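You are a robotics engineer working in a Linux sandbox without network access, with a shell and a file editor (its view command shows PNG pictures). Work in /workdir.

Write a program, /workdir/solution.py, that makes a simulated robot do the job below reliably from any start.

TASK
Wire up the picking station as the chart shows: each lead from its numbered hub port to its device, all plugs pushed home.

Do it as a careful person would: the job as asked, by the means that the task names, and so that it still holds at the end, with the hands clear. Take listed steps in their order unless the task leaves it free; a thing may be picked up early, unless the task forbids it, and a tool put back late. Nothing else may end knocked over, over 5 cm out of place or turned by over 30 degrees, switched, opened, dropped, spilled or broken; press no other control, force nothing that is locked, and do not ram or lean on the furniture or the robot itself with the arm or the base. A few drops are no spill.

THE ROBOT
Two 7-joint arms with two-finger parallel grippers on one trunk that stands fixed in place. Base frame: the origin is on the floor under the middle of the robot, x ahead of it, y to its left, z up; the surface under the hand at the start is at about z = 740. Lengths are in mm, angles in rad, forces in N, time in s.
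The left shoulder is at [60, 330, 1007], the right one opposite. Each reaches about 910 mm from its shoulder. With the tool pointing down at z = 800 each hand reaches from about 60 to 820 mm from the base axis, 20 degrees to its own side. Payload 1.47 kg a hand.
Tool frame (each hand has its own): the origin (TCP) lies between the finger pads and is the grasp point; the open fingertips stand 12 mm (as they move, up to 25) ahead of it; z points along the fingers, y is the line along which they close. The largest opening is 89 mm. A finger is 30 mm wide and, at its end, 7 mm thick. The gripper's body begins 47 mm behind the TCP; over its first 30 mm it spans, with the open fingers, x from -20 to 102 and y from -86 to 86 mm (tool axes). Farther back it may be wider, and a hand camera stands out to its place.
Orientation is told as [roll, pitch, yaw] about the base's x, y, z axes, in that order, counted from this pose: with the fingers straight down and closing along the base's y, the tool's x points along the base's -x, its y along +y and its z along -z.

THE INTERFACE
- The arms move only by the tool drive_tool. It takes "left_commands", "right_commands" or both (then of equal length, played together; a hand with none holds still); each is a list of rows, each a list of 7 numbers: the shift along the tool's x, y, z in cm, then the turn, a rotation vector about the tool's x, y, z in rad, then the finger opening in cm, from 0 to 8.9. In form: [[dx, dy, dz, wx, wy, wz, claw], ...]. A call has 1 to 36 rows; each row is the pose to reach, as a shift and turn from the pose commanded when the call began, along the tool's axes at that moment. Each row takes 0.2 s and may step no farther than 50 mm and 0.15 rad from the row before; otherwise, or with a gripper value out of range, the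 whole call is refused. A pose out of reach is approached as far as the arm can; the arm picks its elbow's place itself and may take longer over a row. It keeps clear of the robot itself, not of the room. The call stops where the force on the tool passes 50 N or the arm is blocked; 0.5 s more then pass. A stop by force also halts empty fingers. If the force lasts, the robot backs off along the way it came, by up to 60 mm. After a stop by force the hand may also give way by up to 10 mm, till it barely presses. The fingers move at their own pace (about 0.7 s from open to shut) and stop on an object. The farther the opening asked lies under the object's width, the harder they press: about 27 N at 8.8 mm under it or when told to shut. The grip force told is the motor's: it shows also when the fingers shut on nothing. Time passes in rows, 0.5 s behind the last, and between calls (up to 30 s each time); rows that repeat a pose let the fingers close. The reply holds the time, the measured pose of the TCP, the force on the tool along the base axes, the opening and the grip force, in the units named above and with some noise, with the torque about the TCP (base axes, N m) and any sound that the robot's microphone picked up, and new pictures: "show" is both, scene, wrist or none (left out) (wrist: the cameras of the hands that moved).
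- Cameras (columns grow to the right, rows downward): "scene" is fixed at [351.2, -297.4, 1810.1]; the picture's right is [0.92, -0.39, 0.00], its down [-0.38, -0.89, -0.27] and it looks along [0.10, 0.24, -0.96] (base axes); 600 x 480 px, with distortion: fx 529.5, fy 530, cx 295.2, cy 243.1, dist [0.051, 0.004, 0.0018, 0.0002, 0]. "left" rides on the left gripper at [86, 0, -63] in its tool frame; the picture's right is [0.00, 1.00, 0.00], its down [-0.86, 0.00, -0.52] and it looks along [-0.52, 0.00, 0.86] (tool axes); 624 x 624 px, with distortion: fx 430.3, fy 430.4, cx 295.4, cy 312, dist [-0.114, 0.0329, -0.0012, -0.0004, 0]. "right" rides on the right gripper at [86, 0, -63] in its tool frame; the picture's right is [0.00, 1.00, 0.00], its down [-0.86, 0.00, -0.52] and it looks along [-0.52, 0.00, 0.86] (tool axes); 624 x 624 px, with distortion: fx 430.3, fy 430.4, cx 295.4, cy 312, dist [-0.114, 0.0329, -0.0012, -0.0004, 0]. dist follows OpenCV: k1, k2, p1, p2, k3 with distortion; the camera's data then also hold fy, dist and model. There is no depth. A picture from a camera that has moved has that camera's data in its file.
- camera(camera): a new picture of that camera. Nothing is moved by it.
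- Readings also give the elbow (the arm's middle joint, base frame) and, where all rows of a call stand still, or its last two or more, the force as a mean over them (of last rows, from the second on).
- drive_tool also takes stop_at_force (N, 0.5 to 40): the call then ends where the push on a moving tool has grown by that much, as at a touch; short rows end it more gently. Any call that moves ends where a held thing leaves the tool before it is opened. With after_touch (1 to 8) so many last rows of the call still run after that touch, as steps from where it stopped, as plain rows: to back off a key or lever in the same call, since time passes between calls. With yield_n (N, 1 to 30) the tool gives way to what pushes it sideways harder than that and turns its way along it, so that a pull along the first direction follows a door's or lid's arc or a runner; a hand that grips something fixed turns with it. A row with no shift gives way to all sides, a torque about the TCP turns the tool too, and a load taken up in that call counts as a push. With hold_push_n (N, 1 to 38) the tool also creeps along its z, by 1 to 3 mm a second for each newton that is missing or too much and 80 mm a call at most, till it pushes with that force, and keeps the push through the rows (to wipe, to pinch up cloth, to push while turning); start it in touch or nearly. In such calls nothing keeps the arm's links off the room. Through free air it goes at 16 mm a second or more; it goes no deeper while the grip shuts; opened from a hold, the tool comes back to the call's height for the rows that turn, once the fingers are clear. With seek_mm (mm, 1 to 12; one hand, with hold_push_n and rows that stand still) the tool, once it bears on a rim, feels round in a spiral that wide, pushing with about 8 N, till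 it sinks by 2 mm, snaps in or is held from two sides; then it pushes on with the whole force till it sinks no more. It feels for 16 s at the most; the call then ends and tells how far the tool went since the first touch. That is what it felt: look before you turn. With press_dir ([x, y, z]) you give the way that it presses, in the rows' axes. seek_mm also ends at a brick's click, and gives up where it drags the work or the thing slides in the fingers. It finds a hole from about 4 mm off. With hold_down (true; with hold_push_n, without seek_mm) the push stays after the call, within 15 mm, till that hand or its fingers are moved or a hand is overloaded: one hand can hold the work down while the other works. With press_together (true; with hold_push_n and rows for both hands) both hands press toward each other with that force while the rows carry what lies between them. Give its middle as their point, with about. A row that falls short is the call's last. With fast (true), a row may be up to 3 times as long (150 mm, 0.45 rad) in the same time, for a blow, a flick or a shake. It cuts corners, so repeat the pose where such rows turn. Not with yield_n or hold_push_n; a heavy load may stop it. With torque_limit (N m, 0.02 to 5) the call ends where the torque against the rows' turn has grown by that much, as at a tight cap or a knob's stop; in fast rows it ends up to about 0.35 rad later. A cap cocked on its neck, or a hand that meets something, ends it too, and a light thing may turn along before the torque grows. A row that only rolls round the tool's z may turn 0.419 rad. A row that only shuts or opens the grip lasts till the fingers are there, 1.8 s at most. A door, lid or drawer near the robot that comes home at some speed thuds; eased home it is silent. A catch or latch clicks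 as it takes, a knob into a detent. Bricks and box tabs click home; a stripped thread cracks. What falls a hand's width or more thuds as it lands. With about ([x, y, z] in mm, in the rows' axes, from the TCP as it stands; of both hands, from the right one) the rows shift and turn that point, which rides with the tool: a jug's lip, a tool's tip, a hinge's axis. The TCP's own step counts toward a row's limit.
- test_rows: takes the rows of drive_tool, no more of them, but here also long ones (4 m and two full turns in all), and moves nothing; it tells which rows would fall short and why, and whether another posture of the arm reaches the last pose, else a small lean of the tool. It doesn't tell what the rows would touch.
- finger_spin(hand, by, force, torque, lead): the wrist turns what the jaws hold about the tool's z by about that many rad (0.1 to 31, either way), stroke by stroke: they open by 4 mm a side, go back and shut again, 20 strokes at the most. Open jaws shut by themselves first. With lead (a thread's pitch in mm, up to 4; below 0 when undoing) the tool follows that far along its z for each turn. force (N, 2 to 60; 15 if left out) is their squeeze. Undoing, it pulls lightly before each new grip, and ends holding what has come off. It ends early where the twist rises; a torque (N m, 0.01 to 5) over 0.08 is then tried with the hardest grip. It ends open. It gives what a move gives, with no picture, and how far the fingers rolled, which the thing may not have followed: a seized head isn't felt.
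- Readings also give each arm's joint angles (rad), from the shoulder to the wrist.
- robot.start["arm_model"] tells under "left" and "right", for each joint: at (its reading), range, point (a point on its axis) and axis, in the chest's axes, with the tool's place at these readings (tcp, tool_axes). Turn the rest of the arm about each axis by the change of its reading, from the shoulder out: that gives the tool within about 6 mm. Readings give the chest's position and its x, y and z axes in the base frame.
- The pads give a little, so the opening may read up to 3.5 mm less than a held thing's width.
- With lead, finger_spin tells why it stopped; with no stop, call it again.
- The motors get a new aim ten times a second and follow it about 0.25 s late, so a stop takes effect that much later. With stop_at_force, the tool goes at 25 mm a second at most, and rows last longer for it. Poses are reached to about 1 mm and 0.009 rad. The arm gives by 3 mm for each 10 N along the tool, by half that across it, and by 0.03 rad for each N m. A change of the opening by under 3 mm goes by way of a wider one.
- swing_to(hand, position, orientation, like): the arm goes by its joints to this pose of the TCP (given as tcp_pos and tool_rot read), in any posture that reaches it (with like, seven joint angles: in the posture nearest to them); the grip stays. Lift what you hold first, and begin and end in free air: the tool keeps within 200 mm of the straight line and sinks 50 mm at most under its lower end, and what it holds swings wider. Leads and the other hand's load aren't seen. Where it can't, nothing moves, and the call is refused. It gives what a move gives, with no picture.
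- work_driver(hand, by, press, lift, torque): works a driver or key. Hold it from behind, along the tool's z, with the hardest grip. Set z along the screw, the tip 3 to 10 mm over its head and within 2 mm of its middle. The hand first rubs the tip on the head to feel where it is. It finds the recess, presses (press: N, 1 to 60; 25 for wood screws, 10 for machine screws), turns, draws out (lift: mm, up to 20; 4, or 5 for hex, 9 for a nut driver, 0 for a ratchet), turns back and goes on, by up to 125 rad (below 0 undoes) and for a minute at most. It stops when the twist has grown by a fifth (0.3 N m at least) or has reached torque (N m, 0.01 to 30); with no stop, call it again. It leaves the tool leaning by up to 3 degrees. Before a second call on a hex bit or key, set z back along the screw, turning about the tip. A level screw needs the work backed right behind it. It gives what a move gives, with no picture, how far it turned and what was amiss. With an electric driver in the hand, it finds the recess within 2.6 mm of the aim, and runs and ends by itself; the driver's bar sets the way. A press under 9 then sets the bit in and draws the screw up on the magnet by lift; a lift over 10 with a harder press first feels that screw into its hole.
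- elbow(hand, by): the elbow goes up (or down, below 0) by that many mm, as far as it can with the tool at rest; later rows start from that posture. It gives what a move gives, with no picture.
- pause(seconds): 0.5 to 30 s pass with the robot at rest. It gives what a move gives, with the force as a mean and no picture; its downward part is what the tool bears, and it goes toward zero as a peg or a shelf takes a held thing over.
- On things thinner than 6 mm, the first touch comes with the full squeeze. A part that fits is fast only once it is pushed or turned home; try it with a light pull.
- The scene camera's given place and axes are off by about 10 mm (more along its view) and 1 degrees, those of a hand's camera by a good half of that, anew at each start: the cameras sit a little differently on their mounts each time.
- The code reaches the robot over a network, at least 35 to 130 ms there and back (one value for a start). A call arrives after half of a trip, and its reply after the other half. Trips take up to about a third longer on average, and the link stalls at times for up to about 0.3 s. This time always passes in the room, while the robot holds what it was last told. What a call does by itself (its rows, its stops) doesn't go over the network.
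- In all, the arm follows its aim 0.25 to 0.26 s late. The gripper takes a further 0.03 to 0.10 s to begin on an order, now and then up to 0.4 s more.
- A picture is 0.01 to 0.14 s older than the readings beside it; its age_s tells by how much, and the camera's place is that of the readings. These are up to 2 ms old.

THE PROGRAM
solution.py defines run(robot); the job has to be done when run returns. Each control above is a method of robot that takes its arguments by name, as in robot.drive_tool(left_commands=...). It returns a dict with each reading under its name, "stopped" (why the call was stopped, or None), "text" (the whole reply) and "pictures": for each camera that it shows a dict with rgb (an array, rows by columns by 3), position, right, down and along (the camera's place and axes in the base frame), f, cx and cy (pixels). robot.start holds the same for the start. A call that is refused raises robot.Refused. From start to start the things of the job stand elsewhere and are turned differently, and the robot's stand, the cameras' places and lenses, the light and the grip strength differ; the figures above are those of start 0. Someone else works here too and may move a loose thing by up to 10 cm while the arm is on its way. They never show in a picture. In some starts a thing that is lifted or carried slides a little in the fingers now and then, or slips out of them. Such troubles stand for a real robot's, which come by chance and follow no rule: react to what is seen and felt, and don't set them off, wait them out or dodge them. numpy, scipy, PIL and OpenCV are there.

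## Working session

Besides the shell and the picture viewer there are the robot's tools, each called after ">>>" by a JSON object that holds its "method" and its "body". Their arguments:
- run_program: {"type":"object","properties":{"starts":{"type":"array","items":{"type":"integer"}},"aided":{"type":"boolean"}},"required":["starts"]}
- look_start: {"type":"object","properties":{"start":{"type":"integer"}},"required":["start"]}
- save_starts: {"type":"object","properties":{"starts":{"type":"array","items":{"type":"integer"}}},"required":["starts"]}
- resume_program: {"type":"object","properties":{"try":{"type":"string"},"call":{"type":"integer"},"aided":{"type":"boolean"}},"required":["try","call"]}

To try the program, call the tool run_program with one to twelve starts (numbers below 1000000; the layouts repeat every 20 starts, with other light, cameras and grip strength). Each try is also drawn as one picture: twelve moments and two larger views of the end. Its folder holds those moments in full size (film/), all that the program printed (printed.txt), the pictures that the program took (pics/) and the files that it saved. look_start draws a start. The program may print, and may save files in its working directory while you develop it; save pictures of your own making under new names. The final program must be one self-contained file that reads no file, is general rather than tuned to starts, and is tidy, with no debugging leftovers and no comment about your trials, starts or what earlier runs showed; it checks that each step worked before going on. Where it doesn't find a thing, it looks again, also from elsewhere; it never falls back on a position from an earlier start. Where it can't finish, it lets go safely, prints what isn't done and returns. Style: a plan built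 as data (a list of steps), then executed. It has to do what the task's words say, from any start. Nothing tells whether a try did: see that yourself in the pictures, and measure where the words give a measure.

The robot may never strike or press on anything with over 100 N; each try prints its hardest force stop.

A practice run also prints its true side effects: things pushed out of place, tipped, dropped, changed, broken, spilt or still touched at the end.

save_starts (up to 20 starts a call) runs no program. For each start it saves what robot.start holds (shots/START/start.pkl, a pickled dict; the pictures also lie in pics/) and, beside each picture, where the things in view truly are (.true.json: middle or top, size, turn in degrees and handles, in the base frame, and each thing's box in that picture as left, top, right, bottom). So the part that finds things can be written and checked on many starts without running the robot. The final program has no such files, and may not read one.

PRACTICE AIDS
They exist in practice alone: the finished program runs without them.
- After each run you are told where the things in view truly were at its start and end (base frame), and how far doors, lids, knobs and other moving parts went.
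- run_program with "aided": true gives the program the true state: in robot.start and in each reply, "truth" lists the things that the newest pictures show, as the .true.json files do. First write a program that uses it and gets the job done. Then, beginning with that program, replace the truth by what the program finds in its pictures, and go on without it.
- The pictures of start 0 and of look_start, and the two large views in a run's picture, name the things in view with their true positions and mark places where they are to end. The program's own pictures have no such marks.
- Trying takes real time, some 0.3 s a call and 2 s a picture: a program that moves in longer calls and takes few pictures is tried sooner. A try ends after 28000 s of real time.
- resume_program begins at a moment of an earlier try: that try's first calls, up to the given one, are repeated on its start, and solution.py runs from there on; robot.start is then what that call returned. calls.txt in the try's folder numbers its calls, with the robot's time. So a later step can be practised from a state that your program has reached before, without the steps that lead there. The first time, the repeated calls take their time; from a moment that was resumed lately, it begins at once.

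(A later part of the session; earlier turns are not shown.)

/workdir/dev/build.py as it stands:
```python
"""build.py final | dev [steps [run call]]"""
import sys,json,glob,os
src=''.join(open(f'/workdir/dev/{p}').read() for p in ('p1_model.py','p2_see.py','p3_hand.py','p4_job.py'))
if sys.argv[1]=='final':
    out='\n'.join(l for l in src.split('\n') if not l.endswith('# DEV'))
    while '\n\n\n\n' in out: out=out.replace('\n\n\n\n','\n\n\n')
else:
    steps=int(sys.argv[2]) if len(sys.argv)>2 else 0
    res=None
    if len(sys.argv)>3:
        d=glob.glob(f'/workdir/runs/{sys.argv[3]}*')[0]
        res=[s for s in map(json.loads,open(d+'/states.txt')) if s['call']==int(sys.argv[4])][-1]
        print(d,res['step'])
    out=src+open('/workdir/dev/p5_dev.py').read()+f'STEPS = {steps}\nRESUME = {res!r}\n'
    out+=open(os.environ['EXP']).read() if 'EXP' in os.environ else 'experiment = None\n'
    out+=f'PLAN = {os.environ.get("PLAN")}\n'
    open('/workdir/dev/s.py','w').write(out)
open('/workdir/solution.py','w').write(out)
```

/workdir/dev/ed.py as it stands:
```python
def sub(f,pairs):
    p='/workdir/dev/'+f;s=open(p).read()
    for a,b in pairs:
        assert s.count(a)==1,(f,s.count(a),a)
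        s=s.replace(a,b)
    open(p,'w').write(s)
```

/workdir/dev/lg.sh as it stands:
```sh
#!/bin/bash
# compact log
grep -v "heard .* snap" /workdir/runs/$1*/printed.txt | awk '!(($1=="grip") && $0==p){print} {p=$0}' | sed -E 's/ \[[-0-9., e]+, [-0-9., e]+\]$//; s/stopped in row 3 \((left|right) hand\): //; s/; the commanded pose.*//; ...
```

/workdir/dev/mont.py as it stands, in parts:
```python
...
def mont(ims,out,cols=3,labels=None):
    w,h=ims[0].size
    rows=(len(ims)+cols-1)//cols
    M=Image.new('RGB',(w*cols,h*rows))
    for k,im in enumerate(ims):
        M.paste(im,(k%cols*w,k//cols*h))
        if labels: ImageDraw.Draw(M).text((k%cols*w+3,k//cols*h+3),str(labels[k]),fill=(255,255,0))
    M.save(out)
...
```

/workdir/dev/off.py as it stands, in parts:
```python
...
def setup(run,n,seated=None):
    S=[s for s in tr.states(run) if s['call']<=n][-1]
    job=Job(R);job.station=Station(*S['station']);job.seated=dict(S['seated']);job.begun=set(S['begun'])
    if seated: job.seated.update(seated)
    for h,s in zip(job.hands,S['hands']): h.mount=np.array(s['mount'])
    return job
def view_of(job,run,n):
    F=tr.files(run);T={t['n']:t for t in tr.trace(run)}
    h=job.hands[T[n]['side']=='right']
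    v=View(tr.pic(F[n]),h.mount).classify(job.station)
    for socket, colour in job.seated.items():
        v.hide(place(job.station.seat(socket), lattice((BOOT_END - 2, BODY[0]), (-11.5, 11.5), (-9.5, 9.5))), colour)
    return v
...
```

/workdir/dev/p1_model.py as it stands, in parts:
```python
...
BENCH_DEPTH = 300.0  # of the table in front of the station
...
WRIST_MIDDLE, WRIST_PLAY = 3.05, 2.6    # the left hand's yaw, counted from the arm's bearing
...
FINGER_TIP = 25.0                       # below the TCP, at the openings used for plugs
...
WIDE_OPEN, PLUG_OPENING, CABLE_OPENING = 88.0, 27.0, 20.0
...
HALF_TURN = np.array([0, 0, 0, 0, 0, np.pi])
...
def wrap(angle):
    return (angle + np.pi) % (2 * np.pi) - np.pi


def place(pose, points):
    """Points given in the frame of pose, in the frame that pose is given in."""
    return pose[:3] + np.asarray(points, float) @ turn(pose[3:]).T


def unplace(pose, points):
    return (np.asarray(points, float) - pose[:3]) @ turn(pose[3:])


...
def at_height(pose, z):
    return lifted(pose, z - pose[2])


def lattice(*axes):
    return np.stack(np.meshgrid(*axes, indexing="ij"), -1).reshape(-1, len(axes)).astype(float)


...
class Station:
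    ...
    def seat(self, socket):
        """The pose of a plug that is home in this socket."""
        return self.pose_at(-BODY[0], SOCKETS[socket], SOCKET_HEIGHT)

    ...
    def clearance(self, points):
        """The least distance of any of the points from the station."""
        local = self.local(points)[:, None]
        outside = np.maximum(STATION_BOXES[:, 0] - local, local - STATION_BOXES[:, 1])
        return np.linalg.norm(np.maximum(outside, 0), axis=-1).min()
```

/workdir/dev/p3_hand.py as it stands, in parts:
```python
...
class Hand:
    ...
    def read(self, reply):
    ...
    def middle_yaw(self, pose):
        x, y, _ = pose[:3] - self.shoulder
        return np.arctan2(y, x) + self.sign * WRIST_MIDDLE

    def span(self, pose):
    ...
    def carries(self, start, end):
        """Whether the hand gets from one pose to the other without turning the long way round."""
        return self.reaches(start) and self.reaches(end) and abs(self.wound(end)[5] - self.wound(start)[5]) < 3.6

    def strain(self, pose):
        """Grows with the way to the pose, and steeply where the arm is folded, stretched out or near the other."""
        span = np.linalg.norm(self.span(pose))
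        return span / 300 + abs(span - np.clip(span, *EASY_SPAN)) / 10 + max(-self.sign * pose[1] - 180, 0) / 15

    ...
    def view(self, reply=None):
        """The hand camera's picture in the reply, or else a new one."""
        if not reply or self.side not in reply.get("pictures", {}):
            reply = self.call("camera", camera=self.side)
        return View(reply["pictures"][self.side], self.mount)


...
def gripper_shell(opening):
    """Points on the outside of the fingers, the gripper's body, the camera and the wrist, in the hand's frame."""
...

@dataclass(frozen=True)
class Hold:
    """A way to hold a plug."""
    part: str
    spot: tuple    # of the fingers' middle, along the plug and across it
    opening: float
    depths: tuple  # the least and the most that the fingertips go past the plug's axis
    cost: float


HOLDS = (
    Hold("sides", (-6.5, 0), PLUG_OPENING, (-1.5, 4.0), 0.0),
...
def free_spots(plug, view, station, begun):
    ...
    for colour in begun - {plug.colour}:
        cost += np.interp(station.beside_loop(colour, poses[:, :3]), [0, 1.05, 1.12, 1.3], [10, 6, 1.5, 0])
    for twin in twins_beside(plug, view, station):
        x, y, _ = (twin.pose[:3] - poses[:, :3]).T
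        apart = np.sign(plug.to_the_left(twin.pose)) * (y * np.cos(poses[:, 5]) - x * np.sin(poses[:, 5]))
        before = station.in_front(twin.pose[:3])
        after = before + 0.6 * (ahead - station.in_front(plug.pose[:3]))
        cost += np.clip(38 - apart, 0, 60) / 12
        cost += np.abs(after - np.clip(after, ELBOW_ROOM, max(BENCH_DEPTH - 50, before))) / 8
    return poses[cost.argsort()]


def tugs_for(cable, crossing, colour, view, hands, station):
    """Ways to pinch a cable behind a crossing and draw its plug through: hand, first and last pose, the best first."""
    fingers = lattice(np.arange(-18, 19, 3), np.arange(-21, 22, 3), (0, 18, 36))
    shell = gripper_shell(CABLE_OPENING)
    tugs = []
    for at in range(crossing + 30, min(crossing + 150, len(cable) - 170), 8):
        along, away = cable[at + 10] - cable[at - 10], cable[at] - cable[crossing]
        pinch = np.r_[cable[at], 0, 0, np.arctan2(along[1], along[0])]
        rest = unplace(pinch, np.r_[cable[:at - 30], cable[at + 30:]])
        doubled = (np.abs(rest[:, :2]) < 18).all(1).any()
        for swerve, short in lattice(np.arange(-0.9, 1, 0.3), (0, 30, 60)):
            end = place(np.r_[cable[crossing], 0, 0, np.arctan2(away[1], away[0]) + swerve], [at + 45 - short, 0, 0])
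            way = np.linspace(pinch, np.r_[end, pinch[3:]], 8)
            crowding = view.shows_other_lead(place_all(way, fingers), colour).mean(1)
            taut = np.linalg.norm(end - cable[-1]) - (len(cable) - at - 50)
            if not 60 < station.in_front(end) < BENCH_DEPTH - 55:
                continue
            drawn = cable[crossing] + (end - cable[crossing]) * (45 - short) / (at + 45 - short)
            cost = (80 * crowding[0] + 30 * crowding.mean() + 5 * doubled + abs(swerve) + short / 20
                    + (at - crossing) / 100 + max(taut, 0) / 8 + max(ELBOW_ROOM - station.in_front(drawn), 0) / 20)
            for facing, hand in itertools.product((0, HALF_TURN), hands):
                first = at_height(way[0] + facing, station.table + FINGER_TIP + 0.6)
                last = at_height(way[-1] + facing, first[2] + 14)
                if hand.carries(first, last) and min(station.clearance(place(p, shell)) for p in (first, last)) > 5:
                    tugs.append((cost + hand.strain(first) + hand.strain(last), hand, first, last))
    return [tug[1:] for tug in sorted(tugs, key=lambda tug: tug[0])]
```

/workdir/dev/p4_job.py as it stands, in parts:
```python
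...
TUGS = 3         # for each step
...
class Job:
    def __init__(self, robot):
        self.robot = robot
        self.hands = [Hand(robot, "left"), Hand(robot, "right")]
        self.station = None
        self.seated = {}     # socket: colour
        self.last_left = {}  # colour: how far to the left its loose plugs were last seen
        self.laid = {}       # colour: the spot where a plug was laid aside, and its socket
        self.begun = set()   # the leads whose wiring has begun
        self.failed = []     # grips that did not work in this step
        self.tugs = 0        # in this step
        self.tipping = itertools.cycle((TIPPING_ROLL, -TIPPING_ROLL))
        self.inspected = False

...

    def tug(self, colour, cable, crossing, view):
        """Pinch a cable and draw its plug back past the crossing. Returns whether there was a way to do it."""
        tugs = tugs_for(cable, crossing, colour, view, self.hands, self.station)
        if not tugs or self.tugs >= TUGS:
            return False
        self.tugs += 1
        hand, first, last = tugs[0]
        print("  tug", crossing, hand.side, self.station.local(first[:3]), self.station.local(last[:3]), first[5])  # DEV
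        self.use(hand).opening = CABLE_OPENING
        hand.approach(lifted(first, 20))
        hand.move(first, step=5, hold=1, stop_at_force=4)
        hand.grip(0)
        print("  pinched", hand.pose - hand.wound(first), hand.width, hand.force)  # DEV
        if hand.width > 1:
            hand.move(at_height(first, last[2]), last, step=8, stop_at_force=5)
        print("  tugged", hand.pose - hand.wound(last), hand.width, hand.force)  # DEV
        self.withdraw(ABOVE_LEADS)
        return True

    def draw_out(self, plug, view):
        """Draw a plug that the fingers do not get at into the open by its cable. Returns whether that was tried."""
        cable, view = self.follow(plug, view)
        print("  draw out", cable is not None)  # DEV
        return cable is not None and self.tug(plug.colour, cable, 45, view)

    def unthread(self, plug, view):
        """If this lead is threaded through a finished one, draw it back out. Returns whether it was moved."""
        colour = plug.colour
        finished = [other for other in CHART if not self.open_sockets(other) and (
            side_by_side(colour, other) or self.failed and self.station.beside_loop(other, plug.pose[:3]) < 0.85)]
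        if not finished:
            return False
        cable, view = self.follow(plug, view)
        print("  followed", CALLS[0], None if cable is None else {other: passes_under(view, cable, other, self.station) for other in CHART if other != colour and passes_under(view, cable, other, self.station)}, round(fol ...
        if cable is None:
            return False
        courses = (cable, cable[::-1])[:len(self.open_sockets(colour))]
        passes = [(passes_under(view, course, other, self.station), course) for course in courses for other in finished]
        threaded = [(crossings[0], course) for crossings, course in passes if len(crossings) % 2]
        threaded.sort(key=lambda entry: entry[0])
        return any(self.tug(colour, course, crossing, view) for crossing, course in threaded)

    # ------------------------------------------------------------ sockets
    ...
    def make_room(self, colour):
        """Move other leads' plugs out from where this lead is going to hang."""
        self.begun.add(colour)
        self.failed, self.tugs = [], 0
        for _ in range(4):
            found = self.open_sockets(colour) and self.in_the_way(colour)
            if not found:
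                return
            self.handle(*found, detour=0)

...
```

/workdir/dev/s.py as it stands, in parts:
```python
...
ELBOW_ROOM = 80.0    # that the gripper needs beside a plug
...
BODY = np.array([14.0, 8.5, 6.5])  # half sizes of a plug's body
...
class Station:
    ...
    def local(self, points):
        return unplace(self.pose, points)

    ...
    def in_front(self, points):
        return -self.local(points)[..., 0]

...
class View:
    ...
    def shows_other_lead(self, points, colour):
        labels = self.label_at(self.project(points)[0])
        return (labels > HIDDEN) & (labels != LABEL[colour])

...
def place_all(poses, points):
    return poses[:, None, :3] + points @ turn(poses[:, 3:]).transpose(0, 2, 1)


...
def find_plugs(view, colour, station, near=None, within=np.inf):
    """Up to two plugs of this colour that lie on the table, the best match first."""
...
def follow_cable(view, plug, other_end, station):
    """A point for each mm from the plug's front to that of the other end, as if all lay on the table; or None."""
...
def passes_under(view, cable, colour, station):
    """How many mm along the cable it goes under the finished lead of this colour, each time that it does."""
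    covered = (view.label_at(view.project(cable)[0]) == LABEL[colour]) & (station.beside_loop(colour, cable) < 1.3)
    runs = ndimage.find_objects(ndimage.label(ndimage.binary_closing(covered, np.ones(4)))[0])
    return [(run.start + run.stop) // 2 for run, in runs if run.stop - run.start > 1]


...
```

>>> {"method": "resume_program", "body": {"try": "023_start112", "call": 231}}

```text
start 112: the program ran to its end; ended at 964 s after 146 calls; force stops 0; side effects: none; picture: runs/027_start112/film.png
truly, at the start (base frame, mm): blue lead middle [376.0, 194.0, 742.0]; blue plug middle [285.0, 114.0, 746.0], turned 144.0 degrees; blue plug middle [320.0, 87.0, 746.0], turned 142.0 degrees; red lead middle [389.0, 269.0, 745.0]; red plug middle [425.0, 151.0, 747.0], turned -152.0 degrees; red plug middle [476.0, 183.0, 747.0], turned -146.0 degrees; green lead middle [378.0, -100.0, 742.0]; green plug middle [322.0, -211.0, 746.0], turned 169.0 degrees; green plug middle [378.0, -224.0, 747.0], turned 167.0 degrees; orange lead middle [402.0, -118.0, 743.0]; orange plug middle [421.0, 2.0, 747.0], turned -20.0 degrees; orange plug middle [461.0, -14.0, 746.0], turned -23.0 degrees; white lead middle [281.0, -418.0, 742.0]; white plug middle [296.0, -296.0, 746.0], turned -17.0 degrees; white plug middle [338.0, -309.0, 746.0], turned -17.0 degrees; yellow lead middle [422.0, -425.0, 742.0]
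truly, at the end (base frame, mm): blue lead middle [463.0, 129.0, 767.0]; blue plug middle [531.0, -31.0, 785.0], turned -90.0 degrees; blue plug middle [530.0, 285.0, 785.0], turned -89.0 degrees; red lead middle [431.0, 124.0, 754.0]; red plug middle [531.0, 15.0, 785.0], turned -90.0 degrees; red plug middle [530.0, 195.0, 784.0], turned -90.0 degrees; green lead middle [474.0, -31.0, 766.0]; green plug middle [532.0, 105.0, 785.0], turned -90.0 degrees; green plug middle [532.0, -77.0, 785.0], turned -90.0 degrees; orange lead middle [436.0, -197.0, 760.0]; orange plug middle [530.0, -168.0, 784.0], turned -91.0 degrees; orange plug middle [531.0, -305.0, 785.0], turned -90.0 degrees; white lead middle [442.0, -253.0, 765.0]; white plug middle [533.0, -123.0, 785.0], turned -90.0 degrees; white plug middle [533.0, -395.0, 785.0], turned -90.0 degrees; yellow lead middle [438.0, -350.0, 762.0]
 at [-213.65  -49.93    6.5 ] 3.671282922653134 0
  overview #307 gr[-211.2, -14.7, 6.5]r0.00p0.00h-161m0.15 gr[-214.0, -48.7, 6.5]r0.00p0.00h-152m0.17
  close #311 gr[-212.2, -14.8, 6.5]r0.00p0.00h-159m0.10 gr[-214.9, -49.1, 6.5]r0.00p0.00h-150m0.10
  followed 311 {'white': [165, 320]} 21.8
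  grip HUB 3 right sides (-6.5, 0) 22 [ 339.87 -106.22  771.18    0.2    -0.17   -2.78] 3.15 4.68 True
  gripped [-0.77 -0.08 -0.08  0.   -0.    0.  ] 17.8 [0.07 0.05 0.09]
  pushed [-8.01  0.2  -1.06  0.01  0.01  0.  ] [ 3.6  2.4 -3.3] None True
   heard 323 snap
  sought [ 3.99  1.4   1.94 -0.01  0.13 -0.03] [-11.65   0.42   2.08] snap stopped in row 3 (right hand): it sank and bears again, or is held from two sides; the commanded pose is now the measured one
  swing right [ 380.7  -508.7  1080.8     0.     -0.     -3.14] [-2.64  0.57  2.4   2.07 -0.38  1.52 -0.14]
  overview #329 gr[-220.5, -44.7, 6.5]r0.00p0.00h-149m0.17
  close #333 gr[-221.4, -44.9, 6.5]r0.00p0.00h-147m0.11
  followed 333 {'white': [171, 287], 'orange': [207]} 21.2
  grip ARM LINK left sides (-6.5, 0) 27.0 [ 327.87 -141.07  767.67    0.      0.      0.58] 1.55 3.04 True
  gripped [-0.57 -0.03  0.33  0.    0.    0.  ] 16.9 [0.12 0.07 0.18]
   heard 344 snap
  pushed [ 2.21 -0.12  0.2  -0.01 -0.02 -0.  ] [-18.62   2.16   7.49] snap True
== inspect () call 346 t 903.0
  inspect {'BIN CAMERA': np.float64(0.25), 'GRIPPER DRIVE': np.float64(0.75), 'ARM LINK': np.float64(0.0)} 347
  inspect {'HUB 1': np.float64(-0.75), 'HUB 2': np.float64(-0.75), 'HUB 3': np.float64(0.25)} 349
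  pressed again HUB 3 True [ 0.44  0.07 -0.47 -0.   -0.    0.  ] [0.1 1.5 0.3]
  inspect {'HUB 6': np.float64(-0.75), 'HUB 5': np.float64(0.0), 'HUB 4': np.float64(0.25)} 359
  pressed again HUB 4 True [-0.53  0.07  1.33 -0.   -0.01 -0.  ] [-1.1  0.3  0.9]
  inspect {'SIGNAL LAMP': np.float64(-0.75), 'FORCE SENSOR': np.float64(-1.0), 'WRIST CAMERA': np.float64(-0.75)} 369
== inspect () call 369 t 941.1
  inspect {'BIN CAMERA': np.float64(0.0), 'GRIPPER DRIVE': np.float64(0.5), 'ARM LINK': np.float64(0.0)} 371
  inspect {'HUB 1': np.float64(-0.5), 'HUB 2': np.float64(-0.75), 'HUB 3': np.float64(-0.5)} 373
  inspect {'HUB 6': np.float64(-0.75), 'HUB 5': np.float64(-0.25), 'HUB 4': np.float64(-0.25)} 374
  inspect {'SIGNAL LAMP': np.float64(-1.0), 'FORCE SENSOR': np.float64(-1.0), 'WRIST CAMERA': np.float64(-1.0)} 375
== inspect () call 375 t 957.0
== inspect () call 375 t 957.0
== park () call 375 t 957.0
== end () call 377 t 963.6
```

```bash
cd /workdir/dev; bash lg.sh 027 170 | grep -v "^ gripped\|swing"
```

```text
== wire ('green', ('HUB 3', 'ARM LINK')) call 231 t 575.0
 overview #235 gr[-238.5, -125.8]h-140m0.20 gr[-241.4, -100.9]h-132m0.21
 close #238 gr[-242.4, -101.2]h-131m0.15 gr[-239.5, -126.2]h-139m0.16
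 followed 238 {'white': [186, 322], 'orange': [246]} 21.3
 tug 222 right [-65.99 -41.21 25.6 ] [-234.68 92.83 39.6 ] 5.795518293192071
 pinched [ 1.88 1.38 9.33 0. -0. -0. ] 0.0 [0.38 0.38 2.41]
 tugged [ 170.47 -132.78 -4.67 0. -0. -0. ] 0.0 [0.38 0.38 2.41]
 overview #248 gr[-239.6, -100.4]h-130m0.21 gr[-238.7, -125.6]h-142m0.22
 close #251 gr[-239.3, -126.2]h-141m0.18 gr[-240.2, -101.1]h-129m0.19
 followed 251 {'white': [191, 321], 'orange': [236]} 19.2
 tug 233 right [-73.84 -43.6 25.6 ] [-228.69 114.55 39.6 ] 6.113943688853022
 pinched [-0.78 -0.53 8.53 0. -0.01 0. ] 0.0 [0.9 0.41 1.28]
 tugged [ 153.96 -158.79 -5.47 0. -0.01 0. ] 0.0 [0.9 0.41 1.28]
 overview #261 gr[-238.7, -101.1]h-131m0.20 gr[-237.2, -124.8]h-145m0.21
 close #264 gr[-239.7, -101.2]h-129m0.18 gr[-238.5, -125.1]h-144m0.19
 followed 264 {'white': [182, 326], 'orange': [227]} 22.6
 tug 245 right [-77.48 -49.26 25.6 ] [-232.38 124.34 39.6 ] 6.233477035735441
 pinched [-0.13 -0.28 8.33 0.01 0. 0. ] 0.0 [1.19 0.63 1.79]
 tugged [ 154.64 -173.99 -5.67 0.01 0. 0. ] 0.0 [1.19 0.63 1.79]
 overview #275 gr[-237.3, -101.1]h-133m0.21 gr[-236.8, -124.5]h-147m0.22
 close #278 gr[-238.3, -101.3]h-131m0.18 gr[-237.7, -124.8]h-146m0.19
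 followed 278 {'white': [174, 326], 'orange': [217]} 22.2
 grip ARM LINK right ends (4, 19.2) 50 [ 316.63 -247.55 768.91 0. 0.25 -0.98] 7.34 11.34 False
 lay aside at [-197.79 -34.81 6.5 ] -1.5007261439550474 0
 ! 284 ['stopped in row 11 (right hand): the held thing left the tool
green lead: the right hand did not get to [ 372.67 -134.97 795.9 0. 0.25 0.07]: stopped in row 11 (right hand): the held thing left the tool
 overview #289 gr[-231.8, -13.3]h-156m0.18 gr[-233.0, -39.3]h-152m0.20
 close #293 gr[-232.5, -13.2]h-155m0.10 gr[-233.7, -39.9]h-150m0.12
 followed 293 {'white': [178, 293], 'orange': [210]} 20.7
 grip ARM LINK right ends (4, 19.2) 50 [ 316.41 -158.39 765.97 0. 0. 2.1 ] 4.55 8.55 False
 lay aside at [-213.65 -49.93 6.5 ] 3.671282922653134 0
 overview #307 gr[-211.2, -14.7]h-161m0.15 gr[-214.0, -48.7]h-152m0.17
 close #311 gr[-212.2, -14.8]h-159m0.10 gr[-214.9, -49.1]h-150m0.10
 followed 311 {'white': [165, 320]} 21.8
 grip HUB 3 right sides (-6.5, 0) 22 [ 339.87 -106.22 771.18 0.2 -0.17 -2.78] 3.15 4.68 True
 pushed [-8.01 0.2 -1.06 0.01 0.01 0. ] [ 3.6 2.4 -3.3] None True
 sought [ 3.99 1.4 1.94 -0.01 0.13 -0.03] [-11.65 0.42 2.08] snap it sank and bears again, or is held from two sides
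 overview #329 gr[-220.5, -44.7]h-149m0.17
 close #333 gr[-221.4, -44.9]h-147m0.11
 followed 333 {'white': [171, 287], 'orange': [207]} 21.2
 grip ARM LINK left sides (-6.5, 0) 27.0 [ 327.87 -141.07 767.67 0. 0. 0.58] 1.55 3.04 True
 pushed [ 2.21 -0.12 0.2 -0.01 -0.02 -0. ] [-18.62 2.16 7.49] snap True
== inspect () call 346 t 903.0
 inspect {'BIN CAMERA': np.float64(0.25), 'GRIPPER DRIVE': np.float64(0.75), 'ARM LINK': np.float64(0.0)} 347
 inspect {'HUB 1': np.float64(-0.75), 'HUB 2': np.float64(-0.75), 'HUB 3': np.float64(0.25)} 349
 pressed again HUB 3 True [ 0.44 0.07 -0.47 -0. -0. 0. ] [0.1 1.5 0.3]
 inspect {'HUB 6': np.float64(-0.75), 'HUB 5': np.float64(0.0), 'HUB 4': np.float64(0.25)} 359
 pressed again HUB 4 True [-0.53 0.07 1.33 -0. -0.01 -0. ] [-1.1 0.3 0.9]
 inspect {'SIGNAL LAMP': np.float64(-0.75), 'FORCE SENSOR': np.float64(-1.0), 'WRIST CAMERA': np.float64(-0.75)} 369
== inspect () call 369 t 941.1
 inspect {'BIN CAMERA': np.float64(0.0), 'GRIPPER DRIVE': np.float64(0.5), 'ARM LINK': np.float64(0.0)} 371
 inspect {'HUB 1': np.float64(-0.5), 'HUB 2': np.float64(-0.75), 'HUB 3': np.float64(-0.5)} 373
 inspect {'HUB 6': np.float64(-0.75), 'HUB 5': np.float64(-0.25), 'HUB 4': np.float64(-0.25)} 374
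 inspect {'SIGNAL LAMP': np.float64(-1.0), 'FORCE SENSOR': np.float64(-1.0), 'WRIST CAMERA': np.float64(-1.0)} 375
== inspect () call 375 t 957.0
== inspect () call 375 t 957.0
== park () call 375 t 957.0
== end () call 377 t 963.6
```

```bash
cd /workdir/dev; python3 - <<'EOF'
from ed import sub
sub('p3_hand.py',[("""    tugs = []
    for at in range(crossing + 30, min(crossing + 150, len(cable) - 170), 8):
""","""    tethered = station.in_front(cable[-1]) < BODY[0]  # and so the last stretch hangs in the air
    tugs = []
    for at in range(crossing + 30, min(crossing + 150, len(cable) - (170 if tethered else 60)), 8):
"""),
("""            taut = np.linalg.norm(end - cable[-1]) - (len(cable) - at - 50)
""","""            taut = tethered * np.linalg.norm(end - cable[-1]) - (len(cable) - at - 50)
"""),
("""            cost = (80 * crowding[0] + 30 * crowding.mean() + 5 * doubled + abs(swerve) + short / 20
                    + (at - crossing) / 100 + max(taut, 0) / 8 + max(ELBOW_ROOM - station.in_front(drawn), 0) / 20)
""","""            cramped = max(ELBOW_ROOM - station.in_front(drawn), 0) / 20 + max(100 - station.in_front(cable[at]), 0) / 8
            cost = (80 * crowding[0] + 30 * crowding.mean() + 5 * doubled + abs(swerve) + short / 20
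                    + (at - crossing) / 100 + max(taut, 0) / 8 + cramped)
"""),
("""    return [tug[1:] for tug in sorted(tugs, key=lambda tug: tug[0])]""","""    return tugs"""),
("tugs.append((cost + hand.strain(first) + hand.strain(last), hand, first, last))","tugs.append(Tug(hand, first, last, cost + hand.strain(first) + hand.strain(last)))"),
('''def tugs_for(cable, crossing, colour, view, hands, station):
    """Ways to pinch a cable behind a crossing and draw its plug through: hand, first and last pose, the best first."""
''','''@dataclass
class Tug:
    hand: Hand
    first: np.ndarray  # the hand's pose where it pinches the cable
    last: np.ndarray
    cost: float


def tugs_for(cable, crossing, colour, view, hands, station):
    """The ways to pinch a cable behind a crossing, so many mm along it, and draw its plug through."""
'''),
])
sub('p4_job.py',[("self.tugs = 0        # in this step","self.pinched = []    # where cables were tugged in this step"),
("""    def tug(self, colour, cable, crossing, view):
        \"\"\"Pinch a cable and draw its plug back past the crossing. Returns whether there was a way to do it.\"\"\"
        tugs = tugs_for(cable, crossing, colour, view, self.hands, self.station)
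        if not tugs or self.tugs >= TUGS:
            return False
        self.tugs += 1
        hand, first, last = tugs[0]
        print("  tug", crossing, hand.side,""","""    def tug(self, colour, courses, view):
        \"\"\"Draw a plug back past the crossing on one of these courses. Returns whether there was a way to do it.\"\"\"
        tugs = [tug for course in courses for tug in tugs_for(*course, colour, view, self.hands, self.station)
                if all(np.linalg.norm(tug.first[:2] - spot) > 20 for spot in self.pinched)]
        if not tugs or len(self.pinched) >= TUGS:
            return False
        best = min(tugs, key=lambda tug: tug.cost)
        hand, first, last = best.hand, best.first, best.last
        self.pinched.append(first[:2])
        print("  tug", round(best.cost, 1), hand.side,"""),
("self.tug(plug.colour, cable, 45, view)","self.tug(plug.colour, [(cable, 45)], view)"),
("""        threaded = [(crossings[0], course) for crossings, course in passes if len(crossings) % 2]
        threaded.sort(key=lambda entry: entry[0])
        return any(self.tug(colour, course, crossing, view) for crossing, course in threaded)
""","""        return self.tug(colour, [(course, crossings[0]) for crossings, course in passes if len(crossings) % 2], view)
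"""),
("""        self.begun.add(colour)
        self.failed, self.tugs = [], 0
""","""        self.begun.add(colour)
        self.failed, self.pinched = [], []
"""),
("""        self.failed, self.tugs = [], 0
        detours""","""        self.failed, self.pinched = [], []
        detours"""),
])
sub('p3_hand.py',[("+ (at - crossing) / 100 +","+ at / 60 +")])
EOF
python3 build.py dev; cat > w11.py <<'EOF'
from off import *
run='023_start112';n=235
job=setup(run,n);v=view_of(job,run,n)
P=find_plugs(v,'green',job.station)
c=follow_cable(v,P[0],P[1].pose,job.station);print(follow_cable.cost,len(c))
for course in (c,c[::-1]):
    X=passes_under(v,course,'orange',job.station);print(X)
    T=sorted(tugs_for(course,X[0],'green',v,job.hands,job.station),key=lambda t:t.cost);print(len(T))
    seen=[]
    for t in T:
        if any(np.linalg.norm(t.first[:2]-s)<5 for s in seen): continue
        seen.append(t.first[:2]);print(round(t.cost,1),job.station.local(t.first[:3]),job.station.local(t.last[:3]))
EOF
python3 w11.py
```

```text
21.628033835115023 465
[243]
12
22.7 [-154.56  -80.66   25.6 ] [-241.69 -377.65   39.6 ]
22.8 [-162.46  -79.43   25.6 ] [-236.98 -354.8    39.6 ]
23.4 [-146.73  -82.23   25.6 ] [-242.93 -402.25   39.6 ]
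26.4 [-131.32  -86.55   25.6 ] [-204.99 -403.03   39.6 ]
28.0 [-139.02  -84.39   25.6 ] [-225.14 -402.5    39.6 ]
[221]
73
10.1 [-134.92  -56.07   25.6 ] [-243.29  251.41   39.6 ]
11.3 [-127.39  -53.37   25.6 ] [-222.07  253.81   39.6 ]
13.2 [-119.91  -50.55   25.6 ] [-196.83  256.73   39.6 ]
14.5 [-112.76  -46.96   25.6 ] [-163.45  260.56   39.6 ]
14.9 [-105.37  -43.93   25.6 ] [-220.88  227.3    39.6 ]
16.0 [-97.84 -41.22  25.6 ] [-179.85  237.75   39.6 ]
17.4 [-90.03 -39.88  25.6 ] [-224.59  206.71   39.6 ]
18.6 [-74.07 -39.56  25.6 ] [-202.39  200.92   39.6 ]
18.9 [-142.45  -58.78   25.6 ] [-229.5   198.95   39.6 ]
19.0 [-66.63 -42.28  25.6 ] [-222.93  179.36   39.6 ]
19.6 [-82.05 -39.36  25.6 ] [-176.17  221.99   39.6 ]
```

```bash
cd /workdir/dev; python3 build.py dev 0 023_start112 231
```

```text
/workdir/runs/023_start112 ['wire', ['green', ['HUB 3', 'ARM LINK']]]
```

>>> {"method": "resume_program", "body": {"try": "023_start112", "call": 231}}

```text
start 112: the program ran to its end; ended at 1040 s after 185 calls; force stops 0; side effects: wr green lead a on the floor; wr green lead b is still touched; picture: runs/028_start112/film.png
truly, at the start (base frame, mm): blue lead middle [376.0, 194.0, 742.0]; blue plug middle [285.0, 114.0, 746.0], turned 144.0 degrees; blue plug middle [320.0, 87.0, 746.0], turned 142.0 degrees; red lead middle [389.0, 269.0, 745.0]; red plug middle [425.0, 151.0, 747.0], turned -152.0 degrees; red plug middle [476.0, 183.0, 747.0], turned -146.0 degrees; green lead middle [378.0, -100.0, 742.0]; green plug middle [322.0, -211.0, 746.0], turned 169.0 degrees; green plug middle [378.0, -224.0, 747.0], turned 167.0 degrees; orange lead middle [402.0, -118.0, 743.0]; orange plug middle [421.0, 2.0, 747.0], turned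 -20.0 degrees; orange plug middle [461.0, -14.0, 746.0], turned -23.0 degrees; white lead middle [281.0, -418.0, 742.0]; white plug middle [296.0, -296.0, 746.0], turned -17.0 degrees; white plug middle [338.0, -309.0, 746.0], turned -17.0 degrees; yellow lead middle [422.0, -425.0, 742.0]
truly, at the end (base frame, mm): blue lead middle [463.0, 129.0, 771.0]; blue plug middle [531.0, -31.0, 785.0], turned -90.0 degrees; blue plug middle [530.0, 285.0, 785.0], turned -89.0 degrees; red lead middle [430.0, 126.0, 757.0]; red plug middle [531.0, 15.0, 785.0], turned -90.0 degrees; red plug middle [530.0, 195.0, 784.0], turned -90.0 degrees; orange lead middle [418.0, -227.0, 762.0]; orange plug middle [530.0, -168.0, 785.0], turned -90.0 degrees; orange plug middle [531.0, -305.0, 785.0], turned -90.0 degrees; white lead middle [436.0, -259.0, 769.0]; white plug middle [533.0, -123.0, 785.0], turned -90.0 degrees; white plug middle [533.0, -395.0, 785.0], turned -90.0 degrees; yellow lead middle [437.0, -350.0, 763.0]; yellow plug middle [531.0, -215.0, 785.0], turned -89.0 degrees; yellow plug middle [531.0, -485.0, 785.0], turned -90.0 degrees
np.float64(-0.75), 'HUB 2': np.float64(-1.0)} 328
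  inspect {'HUB 6': np.float64(-0.5), 'HUB 5': np.float64(-0.25), 'HUB 4': np.float64(-0.75)} 329
  inspect {'SIGNAL LAMP': np.float64(-1.0), 'FORCE SENSOR': np.float64(-0.75), 'WRIST CAMERA': np.float64(-1.0)} 330
== make_room ('green',) call 330 t 825.8
  room #332 
== wire ('green', ('HUB 3', 'ARM LINK')) call 332 t 831.0
  overview #334 
  overview #335 
  overview #336 
  overview #337 
  overview #339 
  overview #340 
  overview #342 
  overview #343 
  overview #344 
  overview #345 
  overview #347 
  overview #348 
no loose green plug was found
== wire ('green', ('HUB 3', 'ARM LINK')) call 350 t 874.0
  overview #351 
  overview #352 
  overview #353 
  overview #354 
  overview #356 
  overview #357 
  overview #359 
  overview #360 
  overview #361 
  overview #362 
  overview #364 
  overview #365 
no loose green plug was found
== inspect () call 367 t 913.2
  inspect {'BIN CAMERA': np.float64(0.25), 'GRIPPER DRIVE': np.float64(1.0)} 368
  inspect {'HUB 1': np.float64(-1.0), 'HUB 2': np.float64(-0.75)} 370
  inspect {'HUB 6': np.float64(-0.25), 'HUB 5': np.float64(-0.25), 'HUB 4': np.float64(-0.5)} 371
  inspect {'SIGNAL LAMP': np.float64(-0.5), 'FORCE SENSOR': np.float64(-0.75), 'WRIST CAMERA': np.float64(-0.75)} 372
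== make_room ('green',) call 372 t 928.7
  room #374 
== wire ('green', ('HUB 3', 'ARM LINK')) call 374 t 934.9
  overview #376 
  overview #377 
  overview #378 
  overview #379 
  overview #381 
  overview #382 
  overview #384 
  overview #385 
  overview #386 
  overview #387 
  overview #389 
  overview #390 
no loose green plug was found
== wire ('green', ('HUB 3', 'ARM LINK')) call 392 t 981.9
  overview #393 
  overview #394 
  overview #395 
  overview #396 
  overview #398 
  overview #399 
  overview #401 
  overview #402 
  overview #403 
  overview #404 
  overview #406 
  overview #407 
no loose green plug was found
== inspect () call 409 t 1019.1
  inspect {'BIN CAMERA': np.float64(0.25), 'GRIPPER DRIVE': np.float64(0.75)} 410
  inspect {'HUB 1': np.float64(-0.5), 'HUB 2': np.float64(-0.25)} 412
  inspect {'HUB 6': np.float64(-0.5), 'HUB 5': np.float64(-0.25), 'HUB 4': np.float64(-0.5)} 413
  inspect {'SIGNAL LAMP': np.float64(-1.0), 'FORCE SENSOR': np.float64(-0.75), 'WRIST CAMERA': np.float64(-0.75)} 414
== park () call 414 t 1033.8
== end () call 416 t 1039.7
Not done: the green lead is not plugged into HUB 3
Not done: the green lead is not plugged into ARM LINK
```

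```bash
cd /workdir/dev; bash lg.sh 028 170 | grep -v "^ gripped\|swing" | head -40
```

```text
== wire ('green', ('HUB 3', 'ARM LINK')) call 231 t 575.0
 overview #235 gr[-241.8, -100.9]h-133m0.21 gr[-238.8, -125.9]h-140m0.23
 close #238 gr[-242.7, -101.4]h-131m0.17 gr[-239.7, -126.3]h-139m0.18
 followed 238 {'white': [186, 322], 'orange': [247]} 21.3
 tug 10.4 left [-134.8 -55.73 25.6 ] [-243.96 252.92 39.6 ] -2.7578062295404107
 pinched [ 0.7 -0.45 1.53 0. -0. -0. ] 1.5 [0.09 0.17 0.18]
 tugged [-0.37 -0.17 0.63 0. 0. 0. ] 1.5 [ 0.5 -0.6 0.1]
 heard 248 thud, thud
 overview #250 
 overview #251 
 overview #252 
 overview #253 
 overview #255 
 overview #256 
 overview #258 
 overview #259 
 overview #260 
 overview #261 
 overview #263 
 overview #264 
no loose green plug was found
== wire ('green', ('HUB 3', 'ARM LINK')) call 266 t 670.3
 overview #267 
 overview #268 
 overview #269 
 overview #270 
 overview #272 
 overview #273 
 overview #275 
 overview #276 
 overview #277 
 overview #278 
 overview #280 
 overview #281 
no loose green plug was found
== inspect () call 283 t 708.1
 inspect {'BIN CAMERA': np.float64(0.5), 'GRIPPER DRIVE': np.float64(0.75)} 284
 inspect {'HUB 1': np.float64(-0.5), 'HUB 2': np.float64(-0.25)} 286
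 inspect {'HUB 6': np.float64(-0.5), 'HUB 5': np.float64(-0.25), 'HUB 4': np.float64(-0.75)} 287
 inspect {'SIGNAL LAMP': np.float64(-1.0), 'FORCE SENSOR': np.float64(-0.75), 'WRIST CAMERA': np.float64(-1.0)} 288
```

```bash
cd /workdir/dev; python3 tr.py 028 240 250 | cut -c1-150; ls /workdir/runs/028*/film; python3 - <<'EOF'
import glob,os,mont
from PIL import Image
F=sorted(glob.glob('/workdir/runs/028*/film/*.png'))[:4]
mont.mont([Image.open(f).convert('RGB').resize((470,376)) for f in F],'/workdir/v/a.png',4,[os.path.basename(f) for f in F])
EOF
```

```text
240 l 18 600.2 [410.1, -155.5, 872.9] [-0.005, 0.0, -2.754] F [-0.1, 0.4, 0.1] T [-0.02, -0.01, -0.01] w 19.5 el [248.2, 227.8, 1213.2] {} 
241 l 4 601.6 [409.5, -156.0, 786.5] [0.004, -0.002, -2.754] F [-0.4, 0.0, 0.0] T [0.0, -0.03, 0.0] w 19.5 el [270.8, 213.0, 1182.3] {} 
242 l 6 603.3 [409.8, -156.2, 766.5] [0.004, -0.002, -2.756] F [-0.1, 0.3, -0.8] T [-0.02, 0.01, 0.04] w 19.5 el [275.5, 209.5, 1173.9] {'stop_at_forc
243 l 2 604.5 [409.7, -156.1, 767.3] [0.003, -0.002, -2.761] F [1.4, -0.3, 1.5] T [-0.01, -0.02, -0.01] w 1.5 el [275.5, 209.5, 1173.9] {} 
244 l 36 616.4 [319.2, 101.4, 781.0] [0.003, -0.002, -2.761] F [0.0, -0.8, 0.1] T [-0.01, 0.01, 0.01] w 1.5 el [84.6, 284.8, 1300.9] {'stop_at_force':
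245 l 7 619.2 [299.7, 152.9, 780.4] [0.0, 0.003, -2.754] F [0.5, -0.6, 0.1] T [-0.03, 0.02, 0.0] w 1.5 el [24.3, 271.6, 1297.2] {'stop_at_force': 5} 
246 l 2 620.2 [299.5, 152.6, 770.4] [0.0, 0.002, -2.756] F [0.9, 0.3, -0.5] T [0.01, 0.0, 0.03] w 1.5 el [40.3, 275.3, 1296.3] {'stop_at_force': 3} 
247 l 2 621.5 [299.4, 152.7, 770.4] [0.0, 0.002, -2.756] F [0.2, -0.1, 0.5] T [0.02, -0.03, -0.01] w 26.4 el [40.3, 275.3, 1296.3] {} 
248 l 8 630.9 [299.3, 152.1, 979.2] [0.0, 0.003, -2.756] F [0.4, 0.6, 0.3] T [0.0, -0.01, 0.03] w 26.4 el [-108.5, 273.8, 1243.7] {'stop_at_force': 4}
249 l 10 633.6 [381.2, 510.5, 1079.6] [0.003, 0.0, -3.138] F [0.4, 0.0, -0.6] T [-0.01, -0.01, -0.03] w 26.4 el [1.3, 315.6, 1299.6] {} 
250 r 9 636.1 [476.1, -225.4, 999.8] [0.005, 0.0, 3.138] F [0.2, -0.8, -0.3] T [0.05, -0.02, -0.02] w 87.8 el [67.8, -335.9, 1300.6] {'show': 'wrist'}
00_573s.png
01_604s.png
02_637s.png
03_673s.png
04_712s.png
05_750s.png
06_834s.png
07_879s.png
08_926s.png
09_977s.png
10_1029s.png
11_1040s.png
```

View /workdir/v/a.png

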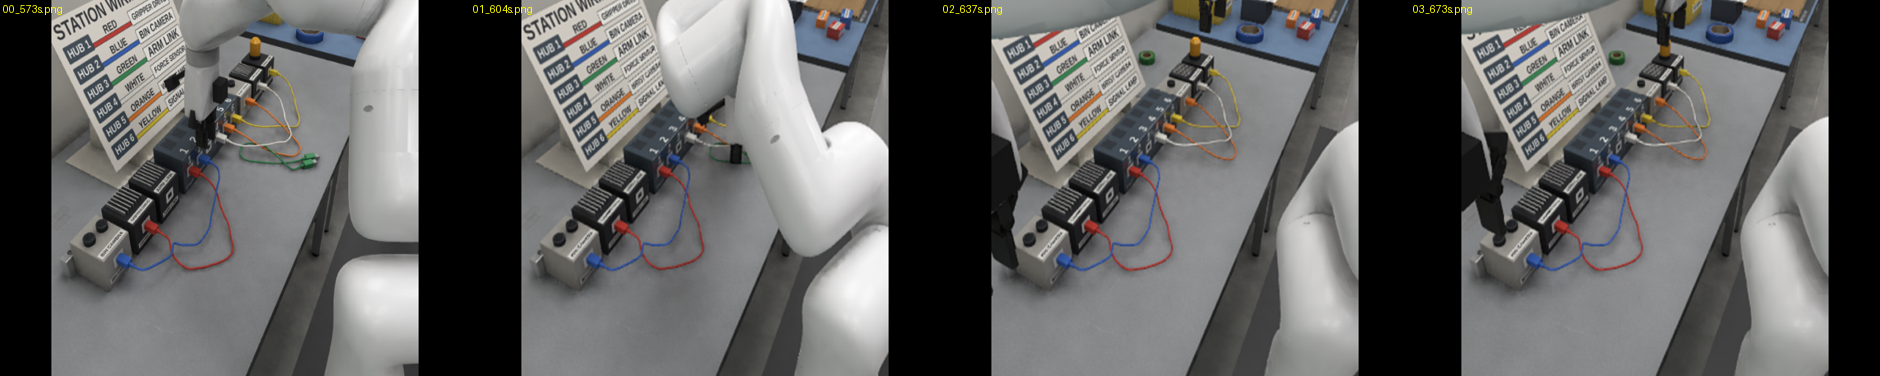

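```bash
cd /workdir/dev; python3 - <<'EOF'
s=open('p3_hand.py').read()
a=s.index('def tugs_for(')
s=s[:a]+'''def tugs_for(cable, crossing, colour, view, hands, station):
    """The ways to pinch a cable behind a crossing, so many mm along it, and draw its plug through."""
    fingers = lattice(np.arange(-18, 19, 3), np.arange(-21, 22, 3), (0, 18, 36))
    shell = gripper_shell(CABLE_OPENING)
    tethered = station.in_front(cable[-1]) < BODY[0]  # then the last stretch hangs in the air
    tugs = []
    for at in range(crossing + 30, min(crossing + 150, len(cable) - (170 if tethered else 90)), 8):
        pinch = np.r_[cable[at], 0, 0, bearing(cable[at + 10] - cable[at - 10])]
        doubled = (np.abs(unplace(pinch, np.r_[cable[:at - 30], cable[at + 30:]])[:, :2]) < 18).all(1).any()
        for swerve, short, turning in lattice(np.arange(-1.2, 1.3, 0.3), (0, 30, 60), (0, 1)):
            line = np.r_[cable[crossing], 0, 0, bearing(cable[at] - cable[crossing]) + swerve]
            drawn, end = place(line, [[45 - short, 0, 0], [at + 45 - short, 0, 0]])
            way = np.linspace(pinch, np.r_[end, 0, 0, pinch[5] + turning * wrap(line[5] - pinch[5])], 8)
            carried = place(way[-1], unplace(pinch, cable[at:at + 1] if tethered else cable[at:]))
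            if station.in_front(end) < 60 or station.in_front(carried).max() > BENCH_DEPTH - 55:
                continue
            crowding = view.shows_other_lead(place_all(way, fingers), colour).mean(1)
            taut = tethered * np.linalg.norm(end - cable[-1]) - (len(cable) - at - 50)
            cramped = np.maximum(ELBOW_ROOM + 10 - station.in_front([drawn, cable[at], carried[-1]]), 0)
            cost = (80 * crowding[0] + 30 * crowding.mean() + 5 * doubled + abs(swerve) + short / 20 + turning
                    + at / 60 + max(taut, 0) / 8 + cramped @ [0.05, 0.15, 0.05])
            for facing, hand in itertools.product((0, HALF_TURN), hands):
                first = at_height(way[0] + facing, station.table + FINGER_TIP + 0.6)
                last = at_height(way[-1] + facing, first[2] + 14)
                if hand.carries(first, last) and min(station.clearance(place(p, shell)) for p in (first, last)) > 5:
                    tugs.append(Tug(hand, first, last, cost + hand.strain(first) + hand.strain(last)))
    return tugs

'''
open('p3_hand.py','w').write(s)
from ed import sub
sub('p3_hand.py',[("""        cost += np.abs(after - np.clip(after, ELBOW_ROOM, max(BENCH_DEPTH - 50, before))) / 8
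""","""        cost += np.abs(after - np.clip(after, ELBOW_ROOM, max(BENCH_DEPTH - 50, before))) / 8
        swung = station.in_front(place_all(poses, unplace(plug.pose, [twin.pose[:3]]))[:, 0])
        cost += np.maximum(swung - BENCH_DEPTH + 30, 0) / 4
"""),
("""        x, y, _ = pose[:3] - self.shoulder
        return np.arctan2(y, x) + self.sign * WRIST_MIDDLE
""","""        return bearing(pose[:3] - self.shoulder) + self.sign * WRIST_MIDDLE
""")])
sub('p1_model.py',[("""def place(pose, points):""","""def bearing(vector):
    return np.arctan2(vector[1], vector[0])


def place(pose, points):""")])
EOF
python3 build.py dev; time python3 w11.py; cat > w15.py <<'EOF'
from off import *
for run,n,seated,col in (('023_start105',292,{'HUB 1':'red'},'red'),('023_start112',309,{'ARM LINK':'green'},'green')):
    job=setup(run,n,seated);v=view_of(job,run,n)
    P=find_plugs(v,col,job.station)
    c=follow_cable(v,P[0],job.station.seat(list(seated)[0]),job.station)
    for cr in (45,237):
        T=sorted(tugs_for(c,cr,col,v,job.hands,job.station),key=lambda t:t.cost)
        for t in T[:1]: print(run,cr,round(t.cost,1),job.station.local(t.first[:3]),job.station.local(t.last[:3]),t.first[5],t.last[5])
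EOF
python3 w15.py
```

```text
21.628033835115023 465
[243]
45
17.6 [-178.22  -78.65   25.6 ] [-171.9  -465.67   39.6 ]
19.2 [-170.37  -78.21   25.6 ] [-168.65 -458.28   39.6 ]
21.5 [-162.46  -79.43   25.6 ] [-159.13 -452.56   39.6 ]
24.3 [-154.56  -80.66   25.6 ] [-148.71 -446.89   39.6 ]
26.4 [-146.73  -82.23   25.6 ] [-135.74 -441.56   39.6 ]
28.1 [-131.32  -86.55   25.6 ] [-204.99 -403.03   39.6 ]
29.5 [-139.02  -84.39   25.6 ] [-225.14 -402.5    39.6 ]
[221]
60
12.6 [-134.92  -56.07   25.6 ] [-140.89  291.55   39.6 ]
14.0 [-127.39  -53.37   25.6 ] [-119.9   287.57   39.6 ]
15.1 [-119.91  -50.55   25.6 ] [-94.94 282.9   39.6 ]
16.3 [-156.98  -65.4    25.6 ] [-194.25  300.75   39.6 ]
16.3 [-149.83  -61.81   25.6 ] [-176.58  298.36   39.6 ]
16.8 [-112.76  -46.96   25.6 ] [-61.91 276.7   39.6 ]
16.9 [-142.45  -58.78   25.6 ] [-159.15  295.21   39.6 ]
17.0 [-164.14  -68.99   25.6 ] [-198.16 -442.4    39.6 ]
17.1 [-171.29  -72.57   25.6 ] [-189.02 -454.11   39.6 ]
17.8 [-97.84 -41.22  25.6 ] [-84.33 259.76  39.6 ]
22.7 [-74.07 -39.56  25.6 ] [-111.07  201.78   39.6 ]
023_start105 45 12.1 [-78.   255.82  25.6 ] [-195.49  217.97   39.6 ] 2.0598305762192606 2.0598305762192606
023_start112 237 10.6 [-88.92  33.96  25.6 ] [-110.11  315.55   39.6 ] 1.5332699691060054 1.5332699691060054
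real	0m1.869s
user	0m1.763s
sys	0m0.144s
```

```bash
cd /workdir/runs; grep -B3 -A2 "^  tug " 01[5-9]*/printed.txt 02[0-3]*/printed.txt | grep -v "close #\|^--" | sed -E 's/r0.00p0.00//g; s/, 6.5\]/]/g; s/  +/ /g; s/.printed.txt//' | cut -c1-170
```

```text
016_start52- overview #262 gr[-203.9, -130.1]h-114m0.10 gr[-261.7, -71.6]h-132m0.15
016_start52- followed 265 {'orange': [76]} 16.1
016_start52: tug 76 right [-156.92 -44.53 25.6 ] [-92.42 58.02 39.6 ] 4.050369188844118
016_start52- pinched [ 0.34 0.42 0.47 -0. 0. -0. ] 3.2 [-0.08 -0.12 0.14]
016_start52- tugged [-0.02 0.44 -0.33 0. -0. -0. ] 3.2 [-0.1 -0.4 0.5]
017_start66- overview #263 bl[-261.1, 79.4]h-142m0.16 bl[-248.4, 86.4]h14m0.40
017_start66- followed 271 {'red': [237]} 17.4
017_start66: tug 237 left [-90.36 259.22 25.6 ] [-53.19 549.79 39.6 ] 1.3424269104008786
017_start66- pinched [ 2.09 0.17 4.08 -0. 0. 0. ] 0.2 [0.49 0.61 1.98]
017_start66- tugged [ -34.49 -290.47 -9.92 -0. 0. 0. ] 0.2 [0.49 0.61 1.98]
017_start66- overview #281 bl[-260.2, 75.9]h-140m0.13
017_start66- followed 288 {'red': [242]} 20.7
017_start66: tug 242 left [-90.95 264.82 25.6 ] [-65.05 534.9 39.6 ] 1.213946372349415
017_start66- pinched [-0.61 -0.53 0.68 0. 0. 0. ] 2.7 [ 0.01 -0.06 -0.01]
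017_start66- tugged [ -16.16 -186.66 0.88 -0. 0.01 -0. ] 2.7 [ 0.4 -3.3 -0.4]
017_start73- overview #306 or[-36.6, 13.6]h65m0.26
017_start73- followed 309 {'white': [62, 282, 314], 'yellow': [175, 265]} 21.0
017_start73: tug 62 right [-78.76 -88.03 25.6 ] [-217.74 -79.65 39.6 ] -1.8733134502987188
017_start73- pinched [ 2.7 1.66 3.45 0. 0. -0. ] 2.7 [-0.26 0.24 1.29]
017_start73- tugged [128.78 -7.82 0.85 0.01 0. -0. ] 2.7 [2.1 0.2 0. ]
017_start73- overview #360 or[-42.3, -0.4]h67m0.17
017_start73- followed 363 {'white': [44], 'yellow': [156, 273]} 11.3
017_start73: tug 44 right [ -80.83 -101.68 25.6 ] [-212.81 -82.47 39.6 ] -1.8751873887620865
017_start73- pinched [ 3.59 -1.09 7.25 0.01 0. 0. ] 0.4 [1.43 0.09 1.95]
017_start73- tugged [135.55 -20.39 -6.75 0.01 0. 0. ] 0.4 [1.43 0.09 1.95]
017_start73- overview #371 or[-42.3, -1.8]h68m0.15
017_start73- followed 374 {'white': [42], 'yellow': [151, 276]} 9.4
017_start73: tug 42 right [ -78.44 -101.61 25.6 ] [-208.63 -82.48 39.6 ] -1.8292357906231216
017_start73- pinched [-0.71 2.15 -0.05 0. 0. 0. ] 3.3 [ 0.18 -0.12 -0.08]
017_start73- tugged [63.67 -7.88 1.15 0. 0. 0. ] 3.3 [3.1 0.6 0.3]
017_start75- overview #233 gr[-266.8, 23.3]h-116m0.15 gr[-226.4, 6.0]h-115m0.16
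017_start75- followed 237 {'red': [188, 269], 'orange': [189]} 18.7
017_start75: tug 189 right [-209.44 168.42 25.6 ] [-358.06 -38.75 39.6 ] -1.8130313838689744
017_start75- pinched [-0.39 0.05 0.95 -0. 0. 0.01] 2.8 [ 0.13 -0.23 -0.04]
017_start75- tugged [-0.16 1.41 0.15 0.01 0. -0. ] 2.8 [-0.4 -0.5 0.6]
023_start112- overview #593 gr[-107.2, 88.7]h43m0.29
023_start112- followed 598 {'blue': [40], 'orange': [156]} 25.7
023_start112: tug 156 left [-136.1 11.54 25.6 ] [-222.94 193.37 39.6 ] 2.056143727421351
023_start112- pinched [ 0.24 0.71 0.73 0. 0.01 -0. ] 3.6 [ 0.01 0.37 -0.03]
023_start112- tugged [ 13.45 -27.28 1.33 0. 0. -0. ] 3.6 [ 1.6 -2.6 -0.7]
```

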